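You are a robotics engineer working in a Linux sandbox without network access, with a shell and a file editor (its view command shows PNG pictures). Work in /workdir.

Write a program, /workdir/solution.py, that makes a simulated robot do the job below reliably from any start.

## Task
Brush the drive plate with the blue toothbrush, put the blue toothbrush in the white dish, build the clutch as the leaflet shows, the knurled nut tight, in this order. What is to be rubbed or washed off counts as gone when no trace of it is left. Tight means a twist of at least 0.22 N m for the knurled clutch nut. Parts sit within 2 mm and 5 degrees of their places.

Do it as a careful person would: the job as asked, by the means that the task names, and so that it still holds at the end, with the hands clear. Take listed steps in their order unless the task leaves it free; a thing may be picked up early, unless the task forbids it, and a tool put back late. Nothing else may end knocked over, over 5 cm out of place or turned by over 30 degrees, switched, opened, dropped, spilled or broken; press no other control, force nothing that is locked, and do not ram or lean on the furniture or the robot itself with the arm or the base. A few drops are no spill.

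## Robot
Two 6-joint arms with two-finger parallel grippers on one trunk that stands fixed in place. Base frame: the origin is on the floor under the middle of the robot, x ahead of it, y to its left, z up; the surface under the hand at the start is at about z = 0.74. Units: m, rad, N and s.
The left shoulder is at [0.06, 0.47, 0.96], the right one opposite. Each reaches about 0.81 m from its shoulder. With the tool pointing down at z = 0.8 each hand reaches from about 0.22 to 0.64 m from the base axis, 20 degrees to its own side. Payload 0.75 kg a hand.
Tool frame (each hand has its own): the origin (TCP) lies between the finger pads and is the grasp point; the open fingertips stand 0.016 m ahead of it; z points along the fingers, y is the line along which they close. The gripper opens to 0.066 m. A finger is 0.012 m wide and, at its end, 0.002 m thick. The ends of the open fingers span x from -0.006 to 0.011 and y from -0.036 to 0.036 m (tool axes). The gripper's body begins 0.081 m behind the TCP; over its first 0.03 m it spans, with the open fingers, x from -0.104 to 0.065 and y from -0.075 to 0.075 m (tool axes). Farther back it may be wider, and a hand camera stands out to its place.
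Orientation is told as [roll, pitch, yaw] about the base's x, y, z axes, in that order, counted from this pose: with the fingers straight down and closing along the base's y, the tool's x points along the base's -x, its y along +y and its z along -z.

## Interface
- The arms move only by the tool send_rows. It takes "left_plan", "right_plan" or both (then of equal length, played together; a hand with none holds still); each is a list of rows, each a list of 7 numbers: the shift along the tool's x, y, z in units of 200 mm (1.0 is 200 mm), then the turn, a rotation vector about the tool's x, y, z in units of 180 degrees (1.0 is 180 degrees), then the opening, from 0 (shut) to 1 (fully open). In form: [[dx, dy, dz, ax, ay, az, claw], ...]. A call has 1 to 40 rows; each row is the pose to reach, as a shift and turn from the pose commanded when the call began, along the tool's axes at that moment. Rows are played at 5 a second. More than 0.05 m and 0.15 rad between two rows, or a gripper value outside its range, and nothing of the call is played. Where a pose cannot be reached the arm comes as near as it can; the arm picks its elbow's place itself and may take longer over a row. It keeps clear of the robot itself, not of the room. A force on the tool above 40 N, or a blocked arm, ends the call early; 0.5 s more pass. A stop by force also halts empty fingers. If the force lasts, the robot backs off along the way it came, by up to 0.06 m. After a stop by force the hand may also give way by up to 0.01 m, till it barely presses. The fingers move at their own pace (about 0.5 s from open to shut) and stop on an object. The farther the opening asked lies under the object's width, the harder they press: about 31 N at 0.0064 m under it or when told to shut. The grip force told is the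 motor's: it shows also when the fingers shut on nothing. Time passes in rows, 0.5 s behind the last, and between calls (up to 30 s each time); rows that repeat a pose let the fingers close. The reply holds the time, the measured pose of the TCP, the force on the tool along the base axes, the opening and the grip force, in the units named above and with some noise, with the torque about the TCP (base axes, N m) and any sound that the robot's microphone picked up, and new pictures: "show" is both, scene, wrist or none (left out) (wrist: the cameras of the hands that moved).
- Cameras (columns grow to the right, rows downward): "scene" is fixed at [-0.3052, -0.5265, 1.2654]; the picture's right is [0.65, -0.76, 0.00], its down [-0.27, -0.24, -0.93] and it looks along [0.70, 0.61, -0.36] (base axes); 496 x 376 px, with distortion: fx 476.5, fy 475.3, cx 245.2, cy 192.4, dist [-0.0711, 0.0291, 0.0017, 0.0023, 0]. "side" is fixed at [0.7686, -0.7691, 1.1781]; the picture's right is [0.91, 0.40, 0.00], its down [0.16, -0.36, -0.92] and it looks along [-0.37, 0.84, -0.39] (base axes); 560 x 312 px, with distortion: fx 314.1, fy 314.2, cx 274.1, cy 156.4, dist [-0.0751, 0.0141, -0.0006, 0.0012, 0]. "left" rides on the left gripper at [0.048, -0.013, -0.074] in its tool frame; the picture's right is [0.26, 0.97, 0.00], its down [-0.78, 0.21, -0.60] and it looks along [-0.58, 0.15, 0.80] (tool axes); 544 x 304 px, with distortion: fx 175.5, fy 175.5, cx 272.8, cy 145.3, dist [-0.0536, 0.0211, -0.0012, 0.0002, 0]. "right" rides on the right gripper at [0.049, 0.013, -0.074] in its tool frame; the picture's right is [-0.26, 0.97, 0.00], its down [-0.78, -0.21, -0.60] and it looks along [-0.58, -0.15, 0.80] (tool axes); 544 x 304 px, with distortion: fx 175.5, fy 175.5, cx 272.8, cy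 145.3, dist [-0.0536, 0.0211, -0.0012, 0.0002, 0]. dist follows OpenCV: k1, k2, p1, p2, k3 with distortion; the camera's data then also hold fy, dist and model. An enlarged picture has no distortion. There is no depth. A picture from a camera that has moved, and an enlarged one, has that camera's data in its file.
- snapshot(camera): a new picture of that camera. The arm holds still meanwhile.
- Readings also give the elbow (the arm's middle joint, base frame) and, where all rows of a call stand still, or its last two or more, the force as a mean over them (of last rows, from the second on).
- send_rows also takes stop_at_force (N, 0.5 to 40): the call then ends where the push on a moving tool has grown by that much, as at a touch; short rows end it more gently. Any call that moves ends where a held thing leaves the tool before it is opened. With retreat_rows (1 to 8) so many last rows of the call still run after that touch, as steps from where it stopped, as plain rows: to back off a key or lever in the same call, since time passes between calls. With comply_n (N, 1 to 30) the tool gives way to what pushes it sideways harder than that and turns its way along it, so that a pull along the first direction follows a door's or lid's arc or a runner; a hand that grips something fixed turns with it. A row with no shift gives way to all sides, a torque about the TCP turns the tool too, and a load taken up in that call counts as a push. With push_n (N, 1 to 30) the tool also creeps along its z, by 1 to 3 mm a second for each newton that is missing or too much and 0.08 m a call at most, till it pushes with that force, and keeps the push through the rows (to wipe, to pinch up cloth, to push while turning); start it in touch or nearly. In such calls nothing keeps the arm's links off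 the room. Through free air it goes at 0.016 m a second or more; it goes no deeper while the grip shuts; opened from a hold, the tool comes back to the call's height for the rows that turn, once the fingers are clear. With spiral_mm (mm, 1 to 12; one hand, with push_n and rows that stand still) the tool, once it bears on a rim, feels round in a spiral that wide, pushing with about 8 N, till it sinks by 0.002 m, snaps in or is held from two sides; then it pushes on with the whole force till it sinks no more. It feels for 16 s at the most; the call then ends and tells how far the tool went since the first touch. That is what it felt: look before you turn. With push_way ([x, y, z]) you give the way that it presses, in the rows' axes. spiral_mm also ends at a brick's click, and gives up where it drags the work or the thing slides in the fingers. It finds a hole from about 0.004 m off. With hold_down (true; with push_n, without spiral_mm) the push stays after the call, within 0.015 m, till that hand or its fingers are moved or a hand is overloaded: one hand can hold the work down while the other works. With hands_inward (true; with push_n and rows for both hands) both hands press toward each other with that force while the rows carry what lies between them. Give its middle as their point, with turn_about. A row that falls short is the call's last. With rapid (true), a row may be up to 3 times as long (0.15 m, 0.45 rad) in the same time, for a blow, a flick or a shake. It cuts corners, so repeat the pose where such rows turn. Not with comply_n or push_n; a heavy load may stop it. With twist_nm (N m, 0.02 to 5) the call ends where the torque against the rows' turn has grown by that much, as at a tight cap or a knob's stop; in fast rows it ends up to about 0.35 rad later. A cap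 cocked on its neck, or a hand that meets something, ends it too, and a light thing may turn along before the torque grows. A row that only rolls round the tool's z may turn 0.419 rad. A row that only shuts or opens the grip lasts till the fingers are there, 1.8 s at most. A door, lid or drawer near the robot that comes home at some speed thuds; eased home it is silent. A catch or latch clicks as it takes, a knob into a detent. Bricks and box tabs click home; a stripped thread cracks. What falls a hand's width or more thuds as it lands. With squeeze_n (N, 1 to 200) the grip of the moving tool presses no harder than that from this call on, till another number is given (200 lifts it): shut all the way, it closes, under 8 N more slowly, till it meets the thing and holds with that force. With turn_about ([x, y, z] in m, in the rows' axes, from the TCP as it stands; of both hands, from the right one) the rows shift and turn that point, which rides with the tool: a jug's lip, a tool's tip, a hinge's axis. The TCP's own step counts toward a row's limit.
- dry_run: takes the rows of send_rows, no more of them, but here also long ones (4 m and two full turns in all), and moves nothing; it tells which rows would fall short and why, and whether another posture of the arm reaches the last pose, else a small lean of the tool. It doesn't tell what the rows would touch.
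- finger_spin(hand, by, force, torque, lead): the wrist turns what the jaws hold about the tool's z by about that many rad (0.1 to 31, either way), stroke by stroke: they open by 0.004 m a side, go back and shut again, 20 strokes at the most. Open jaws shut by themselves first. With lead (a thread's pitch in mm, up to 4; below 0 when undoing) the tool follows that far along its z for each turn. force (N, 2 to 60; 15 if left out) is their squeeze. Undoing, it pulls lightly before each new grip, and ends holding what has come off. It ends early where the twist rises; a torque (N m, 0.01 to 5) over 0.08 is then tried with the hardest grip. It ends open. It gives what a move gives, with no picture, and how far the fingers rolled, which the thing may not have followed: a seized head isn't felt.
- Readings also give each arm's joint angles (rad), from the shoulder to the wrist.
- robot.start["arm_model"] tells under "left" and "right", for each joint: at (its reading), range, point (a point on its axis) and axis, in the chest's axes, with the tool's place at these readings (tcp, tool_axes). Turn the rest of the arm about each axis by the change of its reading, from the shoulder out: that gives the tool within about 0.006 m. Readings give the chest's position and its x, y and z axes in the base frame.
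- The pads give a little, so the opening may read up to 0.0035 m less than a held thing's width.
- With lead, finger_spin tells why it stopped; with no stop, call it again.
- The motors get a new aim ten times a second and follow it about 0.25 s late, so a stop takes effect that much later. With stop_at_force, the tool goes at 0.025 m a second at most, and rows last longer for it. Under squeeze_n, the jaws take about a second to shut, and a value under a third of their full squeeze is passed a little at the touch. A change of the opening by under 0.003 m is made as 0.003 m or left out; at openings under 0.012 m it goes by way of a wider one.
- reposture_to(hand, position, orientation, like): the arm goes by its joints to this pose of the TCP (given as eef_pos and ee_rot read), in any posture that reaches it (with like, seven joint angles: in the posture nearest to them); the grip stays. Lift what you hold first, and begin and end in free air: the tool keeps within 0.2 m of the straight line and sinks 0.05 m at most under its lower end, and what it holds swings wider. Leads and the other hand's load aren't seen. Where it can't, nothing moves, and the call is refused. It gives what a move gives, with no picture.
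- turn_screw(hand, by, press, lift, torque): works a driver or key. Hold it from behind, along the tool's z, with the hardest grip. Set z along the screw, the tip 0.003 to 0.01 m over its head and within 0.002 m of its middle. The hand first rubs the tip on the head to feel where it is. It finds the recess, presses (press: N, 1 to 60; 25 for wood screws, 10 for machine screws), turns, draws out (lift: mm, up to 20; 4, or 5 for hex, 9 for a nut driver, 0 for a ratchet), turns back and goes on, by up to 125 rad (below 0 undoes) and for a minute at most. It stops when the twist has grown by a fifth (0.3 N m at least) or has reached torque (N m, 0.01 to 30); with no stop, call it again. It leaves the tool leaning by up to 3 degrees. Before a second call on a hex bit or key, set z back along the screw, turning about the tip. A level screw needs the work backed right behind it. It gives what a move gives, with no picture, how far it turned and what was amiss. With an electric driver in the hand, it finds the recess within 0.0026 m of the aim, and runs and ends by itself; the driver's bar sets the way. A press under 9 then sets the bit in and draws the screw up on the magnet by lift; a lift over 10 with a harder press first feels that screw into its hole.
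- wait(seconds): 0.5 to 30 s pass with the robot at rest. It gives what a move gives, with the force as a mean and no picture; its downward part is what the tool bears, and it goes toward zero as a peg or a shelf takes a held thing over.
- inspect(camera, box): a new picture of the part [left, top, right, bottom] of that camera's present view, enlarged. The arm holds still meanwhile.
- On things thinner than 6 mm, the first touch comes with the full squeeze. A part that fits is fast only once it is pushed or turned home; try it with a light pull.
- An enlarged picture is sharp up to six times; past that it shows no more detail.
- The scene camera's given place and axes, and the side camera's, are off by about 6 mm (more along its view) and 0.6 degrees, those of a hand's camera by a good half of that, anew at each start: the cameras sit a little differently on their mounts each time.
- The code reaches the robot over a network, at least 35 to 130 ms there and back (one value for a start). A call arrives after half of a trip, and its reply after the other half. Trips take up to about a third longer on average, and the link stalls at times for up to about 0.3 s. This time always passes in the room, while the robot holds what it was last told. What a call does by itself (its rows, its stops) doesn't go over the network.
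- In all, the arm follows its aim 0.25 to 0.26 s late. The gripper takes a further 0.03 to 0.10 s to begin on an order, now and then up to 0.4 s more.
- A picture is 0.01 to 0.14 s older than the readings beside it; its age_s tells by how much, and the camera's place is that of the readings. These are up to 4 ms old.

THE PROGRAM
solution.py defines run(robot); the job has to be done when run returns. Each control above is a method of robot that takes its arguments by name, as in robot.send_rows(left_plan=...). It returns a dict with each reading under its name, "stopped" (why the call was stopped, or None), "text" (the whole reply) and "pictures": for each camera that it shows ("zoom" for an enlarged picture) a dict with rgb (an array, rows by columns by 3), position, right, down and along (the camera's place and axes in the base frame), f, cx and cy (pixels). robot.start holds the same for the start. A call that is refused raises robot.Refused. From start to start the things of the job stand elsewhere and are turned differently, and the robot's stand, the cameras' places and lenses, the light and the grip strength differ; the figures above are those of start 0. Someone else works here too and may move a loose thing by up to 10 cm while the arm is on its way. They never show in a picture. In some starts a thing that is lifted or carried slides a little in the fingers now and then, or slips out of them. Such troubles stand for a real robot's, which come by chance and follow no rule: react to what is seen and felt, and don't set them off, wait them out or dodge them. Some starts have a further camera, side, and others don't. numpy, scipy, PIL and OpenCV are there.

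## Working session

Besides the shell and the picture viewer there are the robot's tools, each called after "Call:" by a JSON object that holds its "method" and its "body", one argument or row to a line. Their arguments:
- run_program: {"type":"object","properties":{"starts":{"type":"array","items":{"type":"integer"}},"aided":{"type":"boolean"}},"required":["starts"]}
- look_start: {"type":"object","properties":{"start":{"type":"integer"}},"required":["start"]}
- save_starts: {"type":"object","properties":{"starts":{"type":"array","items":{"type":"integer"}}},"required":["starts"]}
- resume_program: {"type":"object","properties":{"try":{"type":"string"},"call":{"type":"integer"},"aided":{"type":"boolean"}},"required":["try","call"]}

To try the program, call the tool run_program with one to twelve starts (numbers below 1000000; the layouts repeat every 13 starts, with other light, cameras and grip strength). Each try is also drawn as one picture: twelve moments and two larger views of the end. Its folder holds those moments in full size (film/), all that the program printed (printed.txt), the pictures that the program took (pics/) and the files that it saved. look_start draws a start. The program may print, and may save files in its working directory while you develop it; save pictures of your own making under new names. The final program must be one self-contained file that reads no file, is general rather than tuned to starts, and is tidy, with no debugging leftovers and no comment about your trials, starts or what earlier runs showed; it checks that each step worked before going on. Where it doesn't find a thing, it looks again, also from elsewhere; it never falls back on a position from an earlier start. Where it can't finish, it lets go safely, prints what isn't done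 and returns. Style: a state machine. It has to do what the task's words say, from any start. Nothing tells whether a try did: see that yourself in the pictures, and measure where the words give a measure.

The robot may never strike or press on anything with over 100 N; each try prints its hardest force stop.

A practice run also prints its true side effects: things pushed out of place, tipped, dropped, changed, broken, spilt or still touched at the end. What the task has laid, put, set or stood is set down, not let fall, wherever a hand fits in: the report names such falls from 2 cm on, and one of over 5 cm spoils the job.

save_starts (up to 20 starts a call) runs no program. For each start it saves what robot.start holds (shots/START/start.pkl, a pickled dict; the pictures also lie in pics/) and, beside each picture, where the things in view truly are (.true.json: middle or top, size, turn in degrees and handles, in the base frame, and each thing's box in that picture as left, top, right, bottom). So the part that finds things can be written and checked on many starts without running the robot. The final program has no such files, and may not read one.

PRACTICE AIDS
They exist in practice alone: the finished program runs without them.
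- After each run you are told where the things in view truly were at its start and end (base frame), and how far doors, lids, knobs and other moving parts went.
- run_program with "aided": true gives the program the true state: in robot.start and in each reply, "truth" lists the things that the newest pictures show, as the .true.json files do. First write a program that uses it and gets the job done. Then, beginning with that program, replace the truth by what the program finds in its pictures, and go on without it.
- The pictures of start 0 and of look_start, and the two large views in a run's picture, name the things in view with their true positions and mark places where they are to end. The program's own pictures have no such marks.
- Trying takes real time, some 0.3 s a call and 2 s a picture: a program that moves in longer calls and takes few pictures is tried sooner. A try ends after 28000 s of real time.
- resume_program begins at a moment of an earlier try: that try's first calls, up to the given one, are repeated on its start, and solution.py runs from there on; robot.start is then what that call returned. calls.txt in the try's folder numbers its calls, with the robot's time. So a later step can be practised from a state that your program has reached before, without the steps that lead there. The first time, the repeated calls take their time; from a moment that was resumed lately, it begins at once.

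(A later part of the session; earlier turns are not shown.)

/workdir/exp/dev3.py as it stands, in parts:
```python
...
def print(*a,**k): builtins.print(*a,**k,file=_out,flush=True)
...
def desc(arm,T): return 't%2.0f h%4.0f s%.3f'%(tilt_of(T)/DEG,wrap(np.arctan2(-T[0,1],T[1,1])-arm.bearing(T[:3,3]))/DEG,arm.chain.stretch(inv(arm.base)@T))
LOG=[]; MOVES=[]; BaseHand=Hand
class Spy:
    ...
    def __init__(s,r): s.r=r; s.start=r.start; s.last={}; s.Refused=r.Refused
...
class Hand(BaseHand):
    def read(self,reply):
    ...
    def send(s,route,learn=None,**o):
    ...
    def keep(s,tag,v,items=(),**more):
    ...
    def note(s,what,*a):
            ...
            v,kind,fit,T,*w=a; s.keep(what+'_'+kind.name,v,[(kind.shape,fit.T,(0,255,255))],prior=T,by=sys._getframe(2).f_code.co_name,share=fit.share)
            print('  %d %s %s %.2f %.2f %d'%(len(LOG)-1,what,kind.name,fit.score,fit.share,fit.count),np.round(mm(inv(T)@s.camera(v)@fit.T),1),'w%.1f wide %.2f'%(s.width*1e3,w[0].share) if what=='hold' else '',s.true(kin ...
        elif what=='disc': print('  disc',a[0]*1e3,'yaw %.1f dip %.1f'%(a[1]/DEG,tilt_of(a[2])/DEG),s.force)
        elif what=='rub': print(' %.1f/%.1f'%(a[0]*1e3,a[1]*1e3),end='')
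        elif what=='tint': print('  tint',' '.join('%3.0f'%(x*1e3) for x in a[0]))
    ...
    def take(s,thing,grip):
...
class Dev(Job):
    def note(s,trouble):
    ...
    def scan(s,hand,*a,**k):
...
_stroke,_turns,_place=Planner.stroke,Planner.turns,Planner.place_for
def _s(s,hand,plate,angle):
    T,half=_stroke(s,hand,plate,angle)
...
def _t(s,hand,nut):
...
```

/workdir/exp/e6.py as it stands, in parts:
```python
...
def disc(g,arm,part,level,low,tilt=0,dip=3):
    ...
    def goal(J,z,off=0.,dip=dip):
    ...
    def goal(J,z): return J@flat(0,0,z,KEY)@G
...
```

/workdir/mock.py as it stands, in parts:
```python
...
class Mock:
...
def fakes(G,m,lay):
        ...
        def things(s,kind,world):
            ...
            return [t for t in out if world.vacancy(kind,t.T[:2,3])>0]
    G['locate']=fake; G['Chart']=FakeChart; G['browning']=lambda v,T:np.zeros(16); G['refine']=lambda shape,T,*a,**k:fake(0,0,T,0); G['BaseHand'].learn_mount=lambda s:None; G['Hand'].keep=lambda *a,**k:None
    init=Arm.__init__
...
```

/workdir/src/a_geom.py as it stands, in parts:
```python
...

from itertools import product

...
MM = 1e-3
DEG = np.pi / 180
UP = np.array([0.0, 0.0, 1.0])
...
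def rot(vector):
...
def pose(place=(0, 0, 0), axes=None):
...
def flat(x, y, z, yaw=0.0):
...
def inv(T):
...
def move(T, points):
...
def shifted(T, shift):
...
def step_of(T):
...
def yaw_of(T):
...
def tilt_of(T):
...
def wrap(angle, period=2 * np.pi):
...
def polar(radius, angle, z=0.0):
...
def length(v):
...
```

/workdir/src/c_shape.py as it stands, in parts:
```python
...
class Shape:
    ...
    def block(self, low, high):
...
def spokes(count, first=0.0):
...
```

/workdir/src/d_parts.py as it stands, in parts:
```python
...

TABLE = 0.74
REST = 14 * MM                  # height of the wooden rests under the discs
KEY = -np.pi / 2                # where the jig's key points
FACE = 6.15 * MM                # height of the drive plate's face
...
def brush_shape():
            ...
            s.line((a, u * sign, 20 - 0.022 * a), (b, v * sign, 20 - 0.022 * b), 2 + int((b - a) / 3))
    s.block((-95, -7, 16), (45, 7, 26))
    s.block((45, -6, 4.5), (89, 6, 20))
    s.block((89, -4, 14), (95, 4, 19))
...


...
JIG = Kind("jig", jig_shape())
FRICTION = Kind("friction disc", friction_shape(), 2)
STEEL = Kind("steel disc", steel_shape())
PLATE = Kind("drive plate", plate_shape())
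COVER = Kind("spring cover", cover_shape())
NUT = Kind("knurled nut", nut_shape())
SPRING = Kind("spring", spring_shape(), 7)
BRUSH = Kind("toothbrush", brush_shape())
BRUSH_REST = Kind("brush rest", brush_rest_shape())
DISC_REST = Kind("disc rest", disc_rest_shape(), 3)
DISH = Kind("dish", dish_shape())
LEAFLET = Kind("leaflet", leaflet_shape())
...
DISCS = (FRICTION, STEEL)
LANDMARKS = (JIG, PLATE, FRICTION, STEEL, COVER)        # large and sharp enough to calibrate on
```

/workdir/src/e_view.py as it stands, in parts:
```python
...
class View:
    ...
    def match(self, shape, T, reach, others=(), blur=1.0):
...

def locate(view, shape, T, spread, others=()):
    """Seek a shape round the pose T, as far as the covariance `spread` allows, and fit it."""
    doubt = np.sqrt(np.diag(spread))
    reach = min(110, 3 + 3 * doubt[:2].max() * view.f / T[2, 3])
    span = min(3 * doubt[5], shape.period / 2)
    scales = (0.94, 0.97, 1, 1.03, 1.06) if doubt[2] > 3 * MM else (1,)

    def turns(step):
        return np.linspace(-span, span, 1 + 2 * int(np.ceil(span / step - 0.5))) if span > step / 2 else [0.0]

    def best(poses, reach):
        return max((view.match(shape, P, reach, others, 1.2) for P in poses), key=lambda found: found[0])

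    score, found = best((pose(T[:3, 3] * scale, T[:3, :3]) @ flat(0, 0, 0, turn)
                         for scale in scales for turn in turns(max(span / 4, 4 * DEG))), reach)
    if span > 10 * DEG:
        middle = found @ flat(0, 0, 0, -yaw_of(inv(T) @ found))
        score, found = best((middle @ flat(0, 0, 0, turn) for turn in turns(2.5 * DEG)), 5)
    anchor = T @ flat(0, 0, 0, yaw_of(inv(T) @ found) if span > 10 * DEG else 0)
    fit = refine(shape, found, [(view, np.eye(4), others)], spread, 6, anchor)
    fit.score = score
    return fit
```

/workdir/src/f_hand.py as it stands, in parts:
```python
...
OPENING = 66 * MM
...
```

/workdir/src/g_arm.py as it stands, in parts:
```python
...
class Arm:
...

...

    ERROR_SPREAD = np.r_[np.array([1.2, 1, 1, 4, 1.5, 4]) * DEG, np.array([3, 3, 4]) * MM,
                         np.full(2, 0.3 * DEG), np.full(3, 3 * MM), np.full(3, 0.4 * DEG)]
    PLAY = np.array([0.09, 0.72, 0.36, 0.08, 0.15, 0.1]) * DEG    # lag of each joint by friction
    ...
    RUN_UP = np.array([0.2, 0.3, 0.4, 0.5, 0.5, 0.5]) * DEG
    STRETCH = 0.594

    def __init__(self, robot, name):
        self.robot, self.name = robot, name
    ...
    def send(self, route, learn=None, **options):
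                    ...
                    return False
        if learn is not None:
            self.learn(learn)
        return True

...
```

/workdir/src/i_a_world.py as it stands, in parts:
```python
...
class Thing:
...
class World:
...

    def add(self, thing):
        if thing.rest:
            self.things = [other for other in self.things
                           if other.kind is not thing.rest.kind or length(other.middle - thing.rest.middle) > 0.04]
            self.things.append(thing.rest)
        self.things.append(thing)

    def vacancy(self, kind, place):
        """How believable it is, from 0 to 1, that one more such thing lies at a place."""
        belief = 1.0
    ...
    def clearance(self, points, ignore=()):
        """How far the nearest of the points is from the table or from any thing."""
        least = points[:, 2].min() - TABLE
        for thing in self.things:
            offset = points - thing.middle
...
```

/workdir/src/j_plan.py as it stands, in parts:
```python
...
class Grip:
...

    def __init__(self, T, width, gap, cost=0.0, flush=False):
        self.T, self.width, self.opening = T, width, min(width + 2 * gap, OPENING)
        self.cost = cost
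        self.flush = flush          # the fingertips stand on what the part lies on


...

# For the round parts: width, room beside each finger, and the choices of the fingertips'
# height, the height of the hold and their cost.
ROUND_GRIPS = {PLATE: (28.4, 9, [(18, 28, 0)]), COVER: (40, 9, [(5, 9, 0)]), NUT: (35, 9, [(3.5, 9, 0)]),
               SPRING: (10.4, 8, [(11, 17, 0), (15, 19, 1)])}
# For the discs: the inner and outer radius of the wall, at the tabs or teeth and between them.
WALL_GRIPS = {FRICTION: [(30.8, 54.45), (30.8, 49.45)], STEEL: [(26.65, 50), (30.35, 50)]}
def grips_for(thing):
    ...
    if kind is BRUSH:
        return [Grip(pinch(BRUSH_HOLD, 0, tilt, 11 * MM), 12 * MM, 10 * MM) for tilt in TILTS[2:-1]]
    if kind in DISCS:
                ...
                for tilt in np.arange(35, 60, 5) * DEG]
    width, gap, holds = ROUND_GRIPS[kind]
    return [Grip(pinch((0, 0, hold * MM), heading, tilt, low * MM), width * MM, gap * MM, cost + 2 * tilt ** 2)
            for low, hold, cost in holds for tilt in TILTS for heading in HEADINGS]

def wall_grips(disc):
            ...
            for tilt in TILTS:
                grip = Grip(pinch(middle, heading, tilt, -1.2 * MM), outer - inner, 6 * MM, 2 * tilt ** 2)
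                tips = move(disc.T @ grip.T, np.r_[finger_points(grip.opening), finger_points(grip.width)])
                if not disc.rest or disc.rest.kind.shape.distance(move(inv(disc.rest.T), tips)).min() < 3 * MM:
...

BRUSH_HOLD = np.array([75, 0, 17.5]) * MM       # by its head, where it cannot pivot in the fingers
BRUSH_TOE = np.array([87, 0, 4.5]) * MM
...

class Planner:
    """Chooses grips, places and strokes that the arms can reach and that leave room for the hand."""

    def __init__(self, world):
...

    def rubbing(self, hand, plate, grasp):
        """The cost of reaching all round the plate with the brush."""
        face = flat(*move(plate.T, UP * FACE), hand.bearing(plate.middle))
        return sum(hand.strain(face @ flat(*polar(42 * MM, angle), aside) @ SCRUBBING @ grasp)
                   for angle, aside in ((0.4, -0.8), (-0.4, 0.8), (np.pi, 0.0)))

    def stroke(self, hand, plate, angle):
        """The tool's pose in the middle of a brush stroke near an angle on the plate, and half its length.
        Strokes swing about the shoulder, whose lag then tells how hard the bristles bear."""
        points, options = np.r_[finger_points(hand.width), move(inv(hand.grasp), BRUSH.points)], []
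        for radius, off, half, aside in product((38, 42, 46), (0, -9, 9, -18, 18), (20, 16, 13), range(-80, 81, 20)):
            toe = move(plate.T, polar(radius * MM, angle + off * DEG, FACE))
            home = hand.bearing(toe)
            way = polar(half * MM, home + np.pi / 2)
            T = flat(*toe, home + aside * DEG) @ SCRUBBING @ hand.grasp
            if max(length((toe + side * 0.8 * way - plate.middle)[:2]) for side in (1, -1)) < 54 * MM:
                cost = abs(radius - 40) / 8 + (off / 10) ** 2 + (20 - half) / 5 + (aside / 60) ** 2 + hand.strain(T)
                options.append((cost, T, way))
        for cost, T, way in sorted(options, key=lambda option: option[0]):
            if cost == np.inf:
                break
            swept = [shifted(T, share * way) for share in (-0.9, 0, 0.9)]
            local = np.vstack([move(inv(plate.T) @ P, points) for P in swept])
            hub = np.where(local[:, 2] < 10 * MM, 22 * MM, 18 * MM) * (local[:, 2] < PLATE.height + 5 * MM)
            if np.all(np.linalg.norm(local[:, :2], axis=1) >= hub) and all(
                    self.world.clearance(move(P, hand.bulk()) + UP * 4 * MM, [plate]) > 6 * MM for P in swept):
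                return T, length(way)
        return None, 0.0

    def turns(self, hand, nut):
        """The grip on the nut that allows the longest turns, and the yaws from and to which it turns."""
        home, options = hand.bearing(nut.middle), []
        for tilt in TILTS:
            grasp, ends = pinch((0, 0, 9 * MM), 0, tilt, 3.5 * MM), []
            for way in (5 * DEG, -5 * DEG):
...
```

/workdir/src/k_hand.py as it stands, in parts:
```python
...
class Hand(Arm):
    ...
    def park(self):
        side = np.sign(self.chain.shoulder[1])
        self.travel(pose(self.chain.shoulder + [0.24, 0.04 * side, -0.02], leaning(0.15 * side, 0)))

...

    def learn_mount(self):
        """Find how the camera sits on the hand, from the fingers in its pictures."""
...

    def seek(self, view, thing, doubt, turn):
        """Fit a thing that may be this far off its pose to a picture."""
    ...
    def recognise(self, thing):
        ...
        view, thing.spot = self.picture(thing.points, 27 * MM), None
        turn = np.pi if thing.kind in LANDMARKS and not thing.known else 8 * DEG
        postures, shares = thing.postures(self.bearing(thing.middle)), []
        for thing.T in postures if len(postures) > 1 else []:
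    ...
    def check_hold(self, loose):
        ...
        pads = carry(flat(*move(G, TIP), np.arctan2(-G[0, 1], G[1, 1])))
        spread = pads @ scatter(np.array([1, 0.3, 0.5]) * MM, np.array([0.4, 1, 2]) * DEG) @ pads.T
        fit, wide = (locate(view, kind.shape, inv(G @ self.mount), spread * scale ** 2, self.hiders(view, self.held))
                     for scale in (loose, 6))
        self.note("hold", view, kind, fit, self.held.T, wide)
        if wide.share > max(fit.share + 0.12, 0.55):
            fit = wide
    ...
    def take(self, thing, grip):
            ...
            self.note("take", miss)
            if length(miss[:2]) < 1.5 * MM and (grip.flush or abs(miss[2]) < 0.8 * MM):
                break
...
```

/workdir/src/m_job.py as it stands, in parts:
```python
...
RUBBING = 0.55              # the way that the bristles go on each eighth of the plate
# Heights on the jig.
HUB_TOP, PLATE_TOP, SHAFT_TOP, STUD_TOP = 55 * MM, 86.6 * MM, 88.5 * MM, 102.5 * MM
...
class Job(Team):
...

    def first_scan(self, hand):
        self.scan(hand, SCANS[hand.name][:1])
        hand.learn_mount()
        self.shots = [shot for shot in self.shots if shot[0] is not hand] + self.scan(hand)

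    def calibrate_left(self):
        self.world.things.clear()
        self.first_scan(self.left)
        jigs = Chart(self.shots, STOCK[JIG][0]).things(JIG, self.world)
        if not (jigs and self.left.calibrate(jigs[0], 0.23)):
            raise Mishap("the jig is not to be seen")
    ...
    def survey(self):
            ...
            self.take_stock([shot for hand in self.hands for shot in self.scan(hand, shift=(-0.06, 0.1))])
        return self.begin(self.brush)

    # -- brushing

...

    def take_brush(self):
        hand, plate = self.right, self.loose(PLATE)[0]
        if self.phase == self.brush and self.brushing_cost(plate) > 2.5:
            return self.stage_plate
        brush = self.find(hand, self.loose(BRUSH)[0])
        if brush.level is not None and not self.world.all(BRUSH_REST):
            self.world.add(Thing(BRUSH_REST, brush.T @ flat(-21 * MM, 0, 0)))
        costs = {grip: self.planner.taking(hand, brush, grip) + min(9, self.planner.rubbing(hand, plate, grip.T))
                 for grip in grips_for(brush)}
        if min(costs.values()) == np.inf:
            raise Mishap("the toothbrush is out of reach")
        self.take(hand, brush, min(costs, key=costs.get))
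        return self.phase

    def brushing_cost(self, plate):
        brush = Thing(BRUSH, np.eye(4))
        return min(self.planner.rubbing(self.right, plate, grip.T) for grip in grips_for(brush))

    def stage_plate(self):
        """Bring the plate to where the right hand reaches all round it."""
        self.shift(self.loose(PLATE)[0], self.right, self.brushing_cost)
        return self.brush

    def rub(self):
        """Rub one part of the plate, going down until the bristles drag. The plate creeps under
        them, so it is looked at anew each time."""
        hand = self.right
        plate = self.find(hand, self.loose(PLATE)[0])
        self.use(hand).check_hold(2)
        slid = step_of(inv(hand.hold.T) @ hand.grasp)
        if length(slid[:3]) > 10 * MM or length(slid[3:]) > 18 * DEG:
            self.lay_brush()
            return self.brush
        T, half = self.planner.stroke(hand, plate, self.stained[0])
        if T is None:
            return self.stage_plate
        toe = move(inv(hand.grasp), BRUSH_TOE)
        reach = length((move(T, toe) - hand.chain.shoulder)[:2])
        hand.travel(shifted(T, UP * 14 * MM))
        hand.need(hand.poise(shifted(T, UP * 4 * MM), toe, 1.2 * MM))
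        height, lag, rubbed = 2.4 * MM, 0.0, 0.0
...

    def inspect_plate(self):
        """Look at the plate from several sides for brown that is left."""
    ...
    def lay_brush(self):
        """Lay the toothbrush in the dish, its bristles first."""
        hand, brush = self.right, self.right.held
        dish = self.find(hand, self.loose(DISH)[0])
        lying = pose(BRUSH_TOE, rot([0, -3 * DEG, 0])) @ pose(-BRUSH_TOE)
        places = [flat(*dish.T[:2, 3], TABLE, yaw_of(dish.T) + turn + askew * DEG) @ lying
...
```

```bash
cd /workdir && cat > /tmp/p.py <<'E'
import re
def sub(f,a,b,n=1):
    s=open('src/'+f).read(); assert s.count(a)>=1,(f,a); assert n!=1 or s.count(a)==1,(f,a,s.count(a)); open('src/'+f,'w').write(s.replace(a,b))
def between(f,a,b,new):
    s=open('src/'+f).read(); i=s.index(a); j=s.index(b,i+1) if b else len(s); open('src/'+f,'w').write(s[:i]+new+s[j:])
E
cp /tmp/p.py ed.py; cat > /tmp/e1.py <<'E'
from ed import *
sub('g_arm.py',"np.full(3, 3 * MM), np.full(3, 0.4 * DEG)]","np.array([4, 4, 7]) * MM, np.full(3, 0.4 * DEG)]")
sub('g_arm.py',"        if learn is not None:\n","        if learn is not None and self.force[2] < self.TOUCH:\n")
sub('g_arm.py',"    STRETCH = 0.594\n","    STRETCH = 0.594\n    TOUCH = 4.0                 # friction alone reads as less upward force than this\n")
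sub('d_parts.py',"""    s.block((-95, -7, 16), (45, 7, 26))
""","""    s.block((-95, -7, 19), (-25, 7, 28))
    s.block((-25, -6, 16), (45, 6, 25))
""")
sub('d_parts.py',"TABLE = 0.74\n","TABLE = 0.74\nPLATFORM = (0.18, 0.835)        # the front and the top of the platform that the arms stand on\n")
sub('i_a_world.py','''        """How far the nearest of the points is from the table or from any thing."""
        least = points[:, 2].min() - TABLE
''','''        """How far the nearest of the points is from the table, the robot's platform or any thing."""
        least = min(points[:, 2].min() - TABLE, np.max(points[:, ::2] - PLATFORM, 1).min())
''')
between('i_a_world.py',"    def add(self, thing):","    def vacancy",'''    def add(self, thing):
        """Enter a thing, and its rest unless that is known already."""
        if thing.rest:
            known = [rest for rest in self.all(thing.rest.kind) if length(rest.middle - thing.rest.middle) < 0.04]
            self.things += [] if known else [thing.rest]
            thing.rest = (known or [thing.rest])[0]
        self.things.append(thing)

''')
between('e_view.py',"\ndef locate(",None,'''def locate(view, shape, T, spread, others=()):
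    """Seek a shape round the pose T, as far as the covariance `spread` allows, and fit it."""
    doubt = np.sqrt(np.diag(spread))
    reach = min(110, 3 + 3 * doubt[:2].max() * view.f / T[2, 3])
    span = min(3 * doubt[5], shape.period / 2)
    scales = (0.94, 0.97, 1, 1.03, 1.06) if doubt[2] > 3 * MM else (1,)

    def turned(P, span, step):
        turns = np.linspace(-span, span, 1 + 2 * int(np.ceil(span / step - 0.5))) if span > step / 2 else [0.0]
        return [P @ flat(0, 0, 0, turn) for turn in turns]

    def unturned(P):
        return P @ flat(0, 0, 0, -yaw_of(inv(T) @ P))

    def best(poses, reach):
        return max((view.match(shape, P, reach, others, 1.2) for P in poses), key=lambda found: found[0])[1]

    def fitted(P):
        anchor = T @ flat(0, 0, 0, yaw_of(inv(T) @ P) if span > 10 * DEG else 0)
        return refine(shape, P, [(view, np.eye(4), others)], spread, 6, anchor)

    found = best([P for scale in scales
                  for P in turned(pose(T[:3, 3] * scale, T[:3, :3]), span, max(span / 4, 4 * DEG))], reach)
    if span <= 10 * DEG:
        return fitted(found)
    fit = fitted(best(turned(unturned(found), span, 2.5 * DEG), 5))
    again = fitted(best(turned(fit.T, min(2 * span, shape.period / 2, 30 * DEG), 1.5 * DEG), 1))
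    return again if again.share > fit.share else fit
''')
between('k_hand.py',"    def learn_mount(self):","    def seek(",'''    def learn_mount(self, least):
        """Find how the camera sits on the hand, from the fingers in its pictures.
        False if less than that share of their outline shows."""
        fits = []
        for width in (0.6 * OPENING, OPENING):
            self.grip(width)
            shape, T = finger_shape(self.width, self.mount), inv(self.mount)
            view = self.look(move(T, shape.rows[:, :3]), 0.3)
            _, found = max((view.match(shape, shifted(T, UP * depth), 0.14 * view.f, blur=1.5)
                            for depth in np.arange(-21, 22, 3) * MM), key=lambda found: found[0])
            fits.append(refine(shape, pose(found[:3, 3], T[:3, :3]), [(view, np.eye(4), [])],
                               scatter(8 * MM, 0.01), 10, T))
            self.note("mount", view, shape, fits[-1])
        if min(fit.share for fit in fits) < least:
            return False
        for fit in fits:
            self.calibration.add_mount(fit)
        return True

''')
sub('k_hand.py','''        if thing.rest:
            thing.rest.T = flat(*thing.T[:2, 3], TABLE, yaw_of(thing.rest.T))
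            self.sight(thing.rest, 1.5 * MM, 8 * DEG, view)
        thing.known = True
        return True
''','''        if thing.rest and not thing.rest.known:
            self.see_rest(view, thing)
        thing.known = True
        return True

    def see_rest(self, view, disc):
        """Find how the rest under a disc is turned."""
        rest, camera = disc.rest, self.camera(view)
        rest.T = flat(*disc.T[:2, 3], disc.T[2, 3] - REST, yaw_of(rest.T))
        fit = locate(view, rest.kind.shape, inv(camera) @ rest.T,
                     scatter(np.array([2, 2, 0.5]) * MM, np.array([0.3, 0.3, 6]) * DEG), self.hiders(view, rest))
        self.note("sight", view, rest.kind, fit, rest.T)
        T = camera @ fit.T if fit.share > 0.5 else rest.T
        rest.T, rest.known = flat(*T[:2, 3], TABLE, yaw_of(T)), True
''')
sub('k_hand.py','''        spread = pads @ scatter(np.array([1, 0.3, 0.5]) * MM, np.array([0.4, 1, 2]) * DEG) @ pads.T
''','''        turns = np.array([0.4, 1.5, 0.3] if kind is BRUSH else [0.4, 1, 2]) * DEG
        spread = pads @ scatter(np.array([1, 0.3, 0.5]) * MM, turns) @ pads.T
''')
sub('k_hand.py',"wide.share > max(fit.share + 0.12, 0.55)","wide.share > max(fit.share + 0.07, 0.55)")
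sub('k_hand.py',"(grip.flush or abs(miss[2]) < 0.8 * MM)","(grip.flush or abs(miss[2]) < grip.slack)")
sub('k_hand.py',"pose(self.chain.shoulder + [0.24, 0.04 * side, -0.02]","pose(self.chain.shoulder + [0.32 if self.held else 0.24, 0.04 * side, -0.02]")
sub('k_hand.py',"        turn = np.pi if thing.kind in LANDMARKS and not thing.known else 8 * DEG\n","        turn = np.pi if thing.kind in LANDMARKS and not thing.known else 8 * DEG\n")
# grips
sub('j_plan.py','''    def __init__(self, T, width, gap, cost=0.0, flush=False):
        self.T, self.width, self.opening = T, width, min(width + 2 * gap, OPENING)
        self.cost = cost
        self.flush = flush          # the fingertips stand on what the part lies on
''','''    def __init__(self, T, width, gap, cost=0.0, slack=1 * MM):
        self.T, self.width, self.opening = T, width, min(width + 2 * gap, OPENING)
        self.cost = cost
        self.slack = slack          # by how much its height may be off
        self.flush = False          # the fingertips stand on what the part lies on
''')
sub('j_plan.py','''# For the round parts: width, room beside each finger, and the choices of the fingertips'
# height, the height of the hold and their cost.
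ROUND_GRIPS = {PLATE: (28.4, 9, [(18, 28, 0)]), COVER: (40, 9, [(5, 9, 0)]), NUT: (35, 9, [(3.5, 9, 0)]),
               SPRING: (10.4, 8, [(11, 17, 0), (15, 19, 1)])}
''','''# For the round parts: width, room beside each finger, slack, and the choices of the fingertips'
# height, the height of the hold and their cost.
ROUND_GRIPS = {PLATE: (28.4, 9, 3, [(18, 28, 0)]), COVER: (40, 9, 1.5, [(5, 9, 0)]),
               NUT: (35, 9, 1.5, [(3.5, 9, 0)]), SPRING: (10.4, 8, 1.8, [(11, 17, 0), (15, 19, 1)])}
''')
sub('j_plan.py',"12 * MM, 10 * MM) for tilt in TILTS[2:-1]]","12 * MM, 10 * MM, tilt ** 2, 1.3 * MM) for tilt in TILTS[:6]]")
sub('j_plan.py','''    width, gap, holds = ROUND_GRIPS[kind]
    return [Grip(pinch((0, 0, hold * MM), heading, tilt, low * MM), width * MM, gap * MM, cost + 2 * tilt ** 2)
            for low''','''    width, gap, slack, holds = ROUND_GRIPS[kind]
    return [Grip(pinch((0, 0, hold * MM), heading, tilt, low * MM), width * MM, gap * MM,
                 cost + 2 * tilt ** 2, slack * MM)
            for low''')
sub('j_plan.py',"6 * MM, 2 * tilt ** 2)\n","6 * MM, index % 2 + 2 * tilt ** 2)\n")
between('j_plan.py',"BRUSH_HOLD = ","\n\nclass Planner",'''BRUSH_HOLD = np.array([67, 0, 17.5]) * MM       # over the bristles, so that they settle flat on the work
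BRISTLES = np.array([67, 0, 5.3]) * MM
SCRUBBING = pose(axes=rot([0, -2.5 * DEG, 0])) @ pose(-BRISTLES)    # the brush, from the middle of the bristles
BRISTLE_RIM = np.array([(x, y, 0) for x in (-22, -11, 0, 11, 22) for y in (-6, 6)]) * MM
''')
between('j_plan.py',"    def rubbing(self","    def turns(self",'''    def rubbing(self, hand, plate, grasp):
        """The cost of reaching all round the plate with the brush."""
        home = hand.bearing(plate.middle) - yaw_of(plate.T)
        costs = [self.stroke(hand, plate, home + angle, grasp)[2] for angle in spokes(8, np.pi / 8)]
        return (np.mean(costs) + max(costs)) / 2

    def stroke(self, hand, plate, angle, grasp):
        """The tool's pose in the middle of a brush stroke near an angle on the plate, half its length,
        and its cost. Strokes swing about the shoulder, whose lag then tells how hard the bristles bear."""
        options = np.array(list(product((34, 38, 42), (0, -10, 10, -20, 20), (16, 12, 9), range(-120, 121, 15))))
        radius, off, half, aside = (options * [MM, DEG, MM, DEG]).T
        middle = move(plate.T, polar(radius, angle + off, FACE))
        home = np.arctan2(*(middle - hand.chain.shoulder).T[1::-1])
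        way = polar(half, home + np.pi / 2)
        swept = np.abs(((middle - plate.middle)[:, None] + way[:, None] * [[-1], [0], [1]]) @ [[1], [1j], [0]]
                       + np.exp(1j * (home + aside))[:, None, None] * (BRISTLE_RIM @ [1, 1j, 0]))
        costs = ((off / 0.25) ** 2 + (16 * MM - half) / (10 * MM) + (swept.max((1, 2)) - 54 * MM).clip(0) / (8 * MM)
                 + np.where(swept.min((1, 2)) < 20.5 * MM, np.inf, 0))
        points = np.r_[finger_points(14 * MM), move(inv(grasp), BRUSH.points)]
        ignore, best = [plate] + self.world.all(BRUSH), (None, 0.0, np.inf)
        for k in np.argsort(costs):
            if costs[k] >= best[2]:
                break
            T = flat(*middle[k], home[k] + aside[k]) @ SCRUBBING @ grasp
            cost = costs[k] + hand.strain(T)
            if cost < best[2]:
                passed = np.vstack([move(T, points) + side * way[k] for side in (-1, 0, 1)])
                local = move(inv(plate.T), passed)
                if (np.all(np.linalg.norm(local[local[:, 2] < PLATE.height + 5 * MM, :2], axis=1) > 19 * MM)
                        and self.world.clearance(np.r_[passed, move(T, BODY)] + UP * 5 * MM, ignore) > 8 * MM):
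                    best = T, half[k], cost
        return best

''')
between('m_job.py',"    def first_scan(","    def calibrate_left",'''    def first_scan(self, hand):
        for place, least in zip(SCANS[hand.name], (0.8, 0.75, 0.7, 0.6)):
            self.scan(hand, [place])
            if hand.learn_mount(least):
                break
        else:
            raise Mishap(f"the {hand.name} camera does not show the fingers")
        self.shots = [shot for shot in self.shots if shot[0] is not hand] + self.scan(hand)

''')
sub('m_job.py','''        return self.begin(self.brush)

    # -- brushing''','''        for brush in self.world.all(BRUSH):
            self.world.add(Thing(BRUSH_REST, brush.T @ UNDER_BRUSH))
        return self.begin(self.brush)

    # -- brushing''')
between('m_job.py',"    def take_brush(self):","    def inspect_plate",'''    def take_brush(self):
        hand, plate = self.right, self.loose(PLATE)[0]
        if self.phase == self.brush and not plate.staged and self.brushing_cost(plate) > AWKWARD / 2:
            return self.stage_plate
        brush = self.find(hand, self.loose(BRUSH)[0])
        if brush.level is not None:
            self.world.one(BRUSH_REST).T = brush.T @ UNDER_BRUSH
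        costs = {grip: self.planner.taking(hand, brush, grip)
                 + min(2 * AWKWARD, self.planner.rubbing(hand, plate, grip.T)) for grip in grips_for(brush)}
        if min(costs.values()) == np.inf:
            raise Mishap("the toothbrush is out of reach")
        self.take(hand, brush, min(costs, key=costs.get))
        return self.phase

    def brushing_cost(self, plate):
        grasps = [self.right.grasp] if self.right.held else [grip.T for grip in grips_for(Thing(BRUSH, np.eye(4)))[::2]]
        return min(self.planner.rubbing(self.right, plate, grasp) for grasp in grasps)

    def stage_plate(self):
        """Bring the plate to where the right hand reaches all round it."""
        cost_at = cache(lambda x, y: self.brushing_cost(Thing(PLATE, flat(x, y, TABLE))))
        self.shift(self.loose(PLATE)[0], self.right, lambda plate: cost_at(*plate.T[:2, 3]))
        return self.brush

    def rub(self):
        """Rub one part of the plate, as low as makes the bristles drag. The plate creeps under
        them, so it is looked at anew each time."""
        hand = self.right
        plate = self.find(hand, self.loose(PLATE)[0])
        self.use(hand).check_hold(2)
        slid = step_of(inv(hand.hold.T) @ hand.grasp)
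        if length(slid[:3]) > 10 * MM or length(slid[3:]) > 18 * DEG:
            self.lay_brush()
            return self.brush
        T, half, _ = self.planner.stroke(hand, plate, self.stained[0], hand.grasp)
        if T is None:
            return self.stage_plate
        bristles = move(inv(hand.grasp), BRISTLES)
        reach = length((move(T, bristles) - hand.chain.shoulder)[:2])
        hand.travel(shifted(T, UP * 16 * MM))
        hand.need(hand.poise(shifted(T, UP * 6 * MM), bristles, 2.5 * MM))
        plate.known, height, lag, rubbed = False, 6 * MM, 0.0, 0.0
        while rubbed < RUBBING:
            bears = lag > 3.5 * MM
            if not bears:
                height -= 0.7 * MM + 0.6 * max(0.0, hand.miss(T, bristles)[2] - 1 * MM)
            elif lag > 10 * MM:
                height += 0.7 * MM
            if abs(height) > 12 * MM:
                raise Mishap("the bristles do not run on the drive plate")
            middle, swing = hand.joints_for(shifted(T, UP * height)), half + np.clip(lag, 0, 6 * MM)
            hand.goal = np.r_[hand.goal[0], middle[1:]]
            sides = (0, -1, -1, 0, 1, 1) * (3 if bears else 1)
            hand.need(hand.send([middle + np.eye(6)[0] * side * swing / reach for side in sides]))
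            lag = (hand.goal[0] - hand.q[0]) * reach
            rubbed += 12 * max(swing - lag, 4 * MM) * (bears and lag > 3 * MM)
            hand.note("rub", height, lag, hand.miss(T, bristles)[2])
        hand.need(hand.slide(hand.raised(hand.tool, 40 * MM), 8 * MM))
        self.stained.pop(0)
        return self.begin(self.brush)

''')
sub('m_job.py','''        """Lay the toothbrush in the dish, its bristles first."""''','''        """Lay the toothbrush in the dish, on its bristles."""''')
sub('m_job.py',"lying = pose(BRUSH_TOE, rot([0, -3 * DEG, 0])) @ pose(-BRUSH_TOE)","lying = pose((BRISTLES[0], 0, DISH_FLOOR)) @ SCRUBBING")
sub('m_job.py',"# Heights on the jig.","UNDER_BRUSH = flat(-21 * MM, 0, 0)      # the place of the brush's rest\nDISH_FLOOR = 4.5 * MM\n# Heights on the jig.")
sub('a_geom.py',"from itertools import product","from functools import cache\nfrom itertools import product")
E
PYTHONPATH=. python3 /tmp/e1.py; python3 --version
python3 - <<'E'
s=open('/workdir/exp/dev3.py').read()
s=s.replace("""print('  %d %s %s %.2f %.2f %d'%(len(LOG)-1,what,kind.name,fit.score,fit.share,fit.count)""","""print('  %d %s %s %.2f %d'%(len(LOG)-1,what,kind.name,fit.share,fit.count)""")
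s=s.replace("""print(' %.1f/%.1f'%(a[0]*1e3,a[1]*1e3),end='')""","""print(' %.1f:%.1f/%.0f/%.0fN'%(a[0]*1e3,a[2]*1e3,a[1]*1e3,s.force[2]),end='')
        elif what=='mount': s.keep('mount',a[0],[(a[1],a[2].T,(0,255,255))]); print('  mount %.2f'%a[2].share,step_of(inv(s.told_mount)@inv(a[2].T))[:3]*1e3)""")
i=s.index("def _s(s,hand,plate,angle)"); j=s.index("def _t(")
s=s[:i]+'''def _s(s,hand,plate,angle,grasp):
    T,half,cost=_stroke(s,hand,plate,angle,grasp)
    if T is not None and sys._getframe(1).f_code.co_name=='rub': B=inv(plate.T)@T@inv(grasp); p=move(B,BRISTLES); a=np.arctan2(p[1],p[0]); print('  stroke want %.0f at %.0f r%.0f skew %.0f half %.0f rubcost %.1f'%(wrap(angle)/DEG,a/DEG,length(p[:2])*1e3,wrap(yaw_of(B)-a-np.pi/2,np.pi)/DEG,half*1e3,cost),desc(hand,T))
    return T,half,cost
'''+s[j:]
open('/workdir/exp/dev3.py','w').write(s)
s=open('/workdir/mock.py').read()
s=s.replace("G['BaseHand'].learn_mount=lambda s:None","G['BaseHand'].learn_mount=lambda s,l:True")
open('/workdir/mock.py','w').write(s)
E
cat lib.py; time sh mockall.sh
```

```text
Python 3.13.15
import glob,os
for _f in sorted(glob.glob('/workdir/src/[a-z]_*.py')): exec(compile(open(_f).read(),_f,'exec'),globals())
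0 time 221 calls 71 pics 29 Not done: brush the drive plate; put the toothbrush in the dish; build the clutch; tighten the nut.
== stage_plate t=201 cpu 2 ;== shift t=201 cpu 2 ;Trouble: the drive plate is out of reach.;== stage_plate t=203 cpu 7 ;== shift t=203 cpu 7 ;Trouble: the drive plate is out of reach.;== stage_plate t=205 cpu 12 ;== shift t=205 cpu 12 ;Trouble: the drive plate is out of reach.;== stage_plate t=207 c

1 time 1564 calls 678 pics 161 The job is done.
== shift t=633 cpu 6 ;  cost inf  cost inf== shift t=719 cpu 15 ;  cost inf== shift t=875 cpu 23 ;  turns tilt 45 range 80;
3.3 5.3 2.5 1.1 3.9 3.7 2.3 1.9 1.7 1.7 inf inf 4.5 4.5 2.3 2.3 inf inf 1.5 1.5 0.8 0.8 0.7 0.7 1.3 1.3 1.7 1.7 3.1 3.1 3.8 3.8 4.8 4.8 1.8 1.8 2.0 2.0 
2 time 219 calls 71 pics 29 Not done: brush the drive plate; put the toothbrush in the dish; build the clutch; tighten the nut.
== stage_plate t=199 cpu 2 ;== shift t=199 cpu 2 ;Trouble: the drive plate is out of reach.;== stage_plate t=201 cpu 8 ;== shift t=201 cpu 8 ;Trouble: the drive plate is out of reach.;== stage_plate t=203 cpu 14 ;== shift t=203 cpu 14 ;Trouble: the drive plate is out of reach.;== stage_plate t=205 c

3 time 1114 calls 373 pics 102 Not done: brush the drive plate; put the toothbrush in the dish; build the clutch; tighten the nut.
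== stage_plate t=197 cpu 2 ;== shift t=197 cpu 2 ;== stage_plate t=362 cpu 22 ;== shift t=362 cpu 22 ;== stage_plate t=435 cpu 27 ;== shift t=435 cpu 27 ;== stage_plate t=508 cpu 33 ;== shift t=508 cpu 33 ;== stage_plate t=581 cpu 39 ;== shift t=581 cpu 39 ;== stage_plate t=655 cpu 46 ;== shift t=65
1.3 2.4 
4 time 319 calls 134 pics 56 Not done: brush the drive plate; put the toothbrush in the dish; build the clutch; tighten the nut.
== stage_plate t=197 cpu 2 ;== shift t=197 cpu 2 ;== stage_plate t=268 cpu 18 ;== shift t=268 cpu 18 ;Trouble: the drive plate is out of reach.;== stage_plate t=272 cpu 20 ;== shift t=272 cpu 20 ;Trouble: the drive plate is out of reach.;== stage_plate t=275 cpu 22 ;== shift t=275 cpu 22 ;Trouble: t

5 time 1391 calls 590 pics 156 The job is done.
== stage_plate t=199 cpu 2 ;== shift t=199 cpu 2 ;== shift t=685 cpu 14 ;  turns tilt 0 range 270;
4.5 4.6 4.0 2.4 1.3 4.3 4.7 4.6 0.1 0.1 4.4 4.4 0.1 0.1 0.6 0.6 0.0 0.0 0.0 0.0 0.1 0.1 0.2 0.2 0.3 0.3 0.6 0.6 0.8 0.8 0.1 0.1 0.0 0.0 
6 time 634 calls 255 pics 81 Not done: brush the drive plate; put the toothbrush in the dish; build the clutch; tighten the nut.
== stage_plate t=195 cpu 2 ;== shift t=195 cpu 2 ;== stage_plate t=570 cpu 17 ;== shift t=570 cpu 17 ;Trouble: the drive plate is out of reach.;== stage_plate t=574 cpu 18 ;== shift t=574 cpu 18 ;Trouble: the drive plate is out of reach.;== stage_plate t=578 cpu 19 ;== shift t=578 cpu 19 ;Trouble: t
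5.1 1.5 2.2 3.8 3.9 2.0 1.7 
7 time 513 calls 203 pics 69 Not done: brush the drive plate; put the toothbrush in the dish; build the clutch; tighten the nut.
== stage_plate t=199 cpu 2 ;== shift t=199 cpu 2 ;== stage_plate t=456 cpu 23 ;== shift t=456 cpu 23 ;Trouble: the drive plate is out of reach.;== stage_plate t=459 cpu 24 ;== shift t=459 cpu 24 ;Trouble: the drive plate is out of reach.;== stage_plate t=463 cpu 26 ;== shift t=463 cpu 26 ;Trouble: t
5.2 3.0 1.7 2.9 
8 time 1459 calls 602 pics 158 The job is done.
== stage_plate t=556 cpu 4 ;== shift t=556 cpu 4 ;  cost inf  cost inf== shift t=768 cpu 9 ;  turns tilt 0 range 270;
2.9 1.2 3.0 5.2 2.5 1.7 2.9 3.3 0.1 0.1 inf inf 2.9 2.9 0.2 0.2 0.3 0.3 0.5 0.5 0.1 0.1 0.0 0.0 0.3 0.3 0.6 0.6 1.1 1.1 1.2 1.2 0.5 0.5 0.1 0.1 
9 time 545 calls 216 pics 73 Not done: brush the drive plate; put the toothbrush in the dish; build the clutch; tighten the nut.
== stage_plate t=481 cpu 4 ;== shift t=481 cpu 4 ;Trouble: the drive plate is out of reach.;== stage_plate t=485 cpu 5 ;== shift t=485 cpu 5 ;Trouble: the drive plate is out of reach.;== stage_plate t=488 cpu 6 ;== shift t=488 cpu 6 ;Trouble: the drive plate is out of reach.;== stage_plate t=492 cpu
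2.7 3.8 3.2 1.5 2.3 
10 time 1410 calls 592 pics 156 The job is done.
== stage_plate t=196 cpu 2 ;== shift t=196 cpu 2 ;  cost inf  cost inf== shift t=715 cpu 19 ;  turns tilt 0 range 270;
3.4 1.7 2.2 3.8 3.9 2.1 1.7 5.3 0.2 0.2 inf inf 2.7 2.7 0.3 0.3 0.6 0.6 0.0 0.0 0.0 0.0 0.1 0.1 0.0 0.0 0.2 0.2 1.3 1.3 1.3 1.3 0.0 0.0 0.6 0.6 
11 time 1106 calls 358 pics 100 Not done: brush the drive plate; put the toothbrush in the dish; build the clutch; tighten the nut.
== stage_plate t=204 cpu 2 ;== shift t=204 cpu 2 ;== stage_plate t=322 cpu 13 ;== shift t=322 cpu 13 ;== stage_plate t=399 cpu 18 ;== shift t=399 cpu 18 ;== stage_plate t=475 cpu 24 ;== shift t=475 cpu 24 ;== stage_plate t=552 cpu 30 ;== shift t=552 cpu 30 ;== stage_plate t=629 cpu 35 ;== shift t=62
2.6 
12 time 216 calls 70 pics 29 Not done: brush the drive plate; put the toothbrush in the dish; build the clutch; tighten the nut.
== stage_plate t=198 cpu 2 ;== shift t=198 cpu 2 ;Trouble: the drive plate is out of reach.;== stage_plate t=200 cpu 6 ;== shift t=200 cpu 6 ;Trouble: the drive plate is out of reach.;== stage_plate t=201 cpu 10 ;== shift t=201 cpu 10 ;Trouble: the drive plate is out of reach.;== stage_plate t=203 c

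real	4m24.523s
user	8m42.378s
sys	0m0.898s
```

```bash
cd /workdir && cat > w1.py <<'E'
"""worlds from the truth, for planner studies"""
from lib import *
import pickle,mock,sys,time
np.set_printoptions(precision=1,suppress=True,linewidth=190)
NAMES={FRICTION:'friction disc',STEEL:'steel disc',PLATE:'drive plate',COVER:'spring cover',NUT:'knurled clutch nut',SPRING:'clutch spring',BRUSH:'blue toothbrush',DISH:'brush dish'}
def job(lay):
    m=mock.Mock(lay); j=Job(m); w=j.world; J=mock.JIGS[lay]
    w.add(Thing(JIG,flat(*J,TABLE))); w.add(Thing(LEAFLET,flat(J[0]+.19,J[1],TABLE)@pose(axes=rot([0,.436,0]))))
    for kind,n in NAMES.items():
        for t in m.truth:
            if t['name']==n:
                c=t.get('centre',t.get('top')); z=TABLE+REST*(kind in DISCS); th=Thing(kind,flat(c[0],c[1],z,t['yaw']*DEG+(np.pi/2 if kind is DISH else 0)),z)
                if kind in DISCS: th.rest=Thing(DISC_REST,flat(c[0],c[1],TABLE,t['yaw']*DEG))
                w.add(th)
    w.ground=np.vstack([t.points[:,:2] for t in w.things if t.kind is not LEAFLET])
    w.add(Thing(BRUSH_REST,w.one(BRUSH).T@UNDER_BRUSH)); return j
def draw(j,extra=()):
    im=np.full((420,520,3),255,np.uint8); P=lambda p:np.round(np.c_[(0.3-p[:,1])*650,(0.78-p[:,0])*650]).astype(np.int32)
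    for t in j.world.things: cv2.polylines(im,[cv2.convexHull(P(t.points))],True,(0,0,0))
    cv2.polylines(im,[P(np.array([[.18,-.6],[.18,.6]]))],False,(0,0,255)); cv2.polylines(im,[cv2.convexHull(P(j.world.ground))],True,(200,200,200))
    for p in extra: cv2.polylines(im,[cv2.convexHull(P(p))],True,(255,0,0))
    return im
if __name__=='__main__':
  ims=[]
  for lay in range(13):
    j=job(lay); h=j.right; pl=j.world.one(PLATE); home=h.bearing(pl.middle)-yaw_of(pl.T); print(lay,'dist %.3f'%length((pl.middle-h.chain.shoulder)[:2]))
    for g in grips_for(j.world.one(BRUSH))[::2]:
        R=[j.planner.stroke(h,pl,home+a,g.T) for a in spokes(8,np.pi/8)]; print('  ',round(tilt_of(g.T)/DEG),np.array([r[2] for r in R]))
    ims.append(draw(j,[move(r[0]@inv(g.T),BRUSH.points) for r in R if r[0] is not None]))
  cv2.imwrite('v/a.png',np.vstack([np.hstack(ims[k:k+4]) for k in (0,4,8)]))
E
time python3 w1.py
```

```text
0 dist 0.575
   0 [inf inf inf 1.8 1.7 inf inf inf]
   18 [inf inf inf 2.2 1.3 inf inf inf]
   30 [4.3 4.5 inf 2.3 1.4 4.5 inf inf]
1 dist 0.550
   0 [1.6 inf inf 1.8 1.5 inf inf 2.4]
   18 [2.1 inf 5.3 2.2 1.4 inf inf 2.1]
   30 [2.2 3.2 4.  2.3 1.4 4.  3.7 2.2]
2 dist 0.566
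   0 [inf inf inf 1.7 1.9 inf inf inf]
   18 [inf inf inf 1.3 1.3 inf inf inf]
   30 [4.3 4.5 4.5 1.5 1.4 4.5 inf inf]
3 dist 0.563
   0 [inf inf inf 1.8 1.5 inf inf inf]
   18 [3.3 inf 5.2 2.2 1.3 5.2 inf 3.3]
   30 [4.3 3.2 5.4 2.3 1.4 4.6 3.2 4.3]
4 dist 0.554
   0 [2.6 inf inf 1.8 2.  inf inf 2.7]
   18 [2.3 inf inf 2.2 2.2 5.3 inf 2.2]
   30 [2.4 inf inf 3.4 2.3 4.1 3.2 2.3]
5 dist 0.629
   0 [inf inf inf  3.  2. inf inf inf]
   18 [inf inf inf 2.7 1.2 inf inf inf]
   30 [inf 5.1 4.1 1.9 1.2 4.1 inf inf]
6 dist 0.542
   0 [2.2 inf inf 1.7 2.4 inf inf 1.3]
   18 [3.6 inf inf 1.4 2.6 5.3 inf inf]
   30 [inf inf 4.7 1.5 2.4 5.1 4.5 4.4]
7 dist 0.515
   0 [1.1 inf inf 1.8 1.9 inf inf 1.8]
   18 [1.9 inf inf 2.3 2.2 inf inf 1.8]
   30 [2.1 5.2 3.5 2.4 2.4 4.9 3.8 2.1]
8 dist 0.525
   0 [1.1 inf inf 1.8 1.5 inf inf 1.6]
   18 [1.9 inf inf 2.3 1.5 inf inf 1.9]
   30 [2.1 3.2 4.  2.4 1.5 4.  3.8 2.1]
9 dist 0.531
   0 [1.1 inf inf 1.8 1.5 inf inf 1.8]
   18 [1.9 inf inf 2.3 1.5 inf inf 1.9]
   30 [2.1 3.2 4.  2.3 1.5 4.  3.8 2.1]
10 dist 0.510
   0 [1.9 inf inf 1.8 1.8 inf inf 1.6]
   18 [2.2 inf inf 2.2 2.3 inf inf 1.7]
   30 [2.1 inf inf 2.4 2.4 5.3 3.3 2.1]
11 dist 0.601
   0 [inf inf inf 1.9 1.5 inf inf inf]
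   18 [inf inf 5.5 2.5 1.2 5.5 inf inf]
   30 [inf 3.2 inf 2.5 1.3 4.3 3.2 inf]
12 dist 0.573
   0 [inf inf inf 1.8 1.9 inf inf inf]
   18 [inf inf inf 2.2 2.2 inf inf inf]
   30 [inf inf inf 2.4 2.4 4.5 4.  inf]
real	0m6.160s
user	0m6.272s
sys	0m0.068s
```

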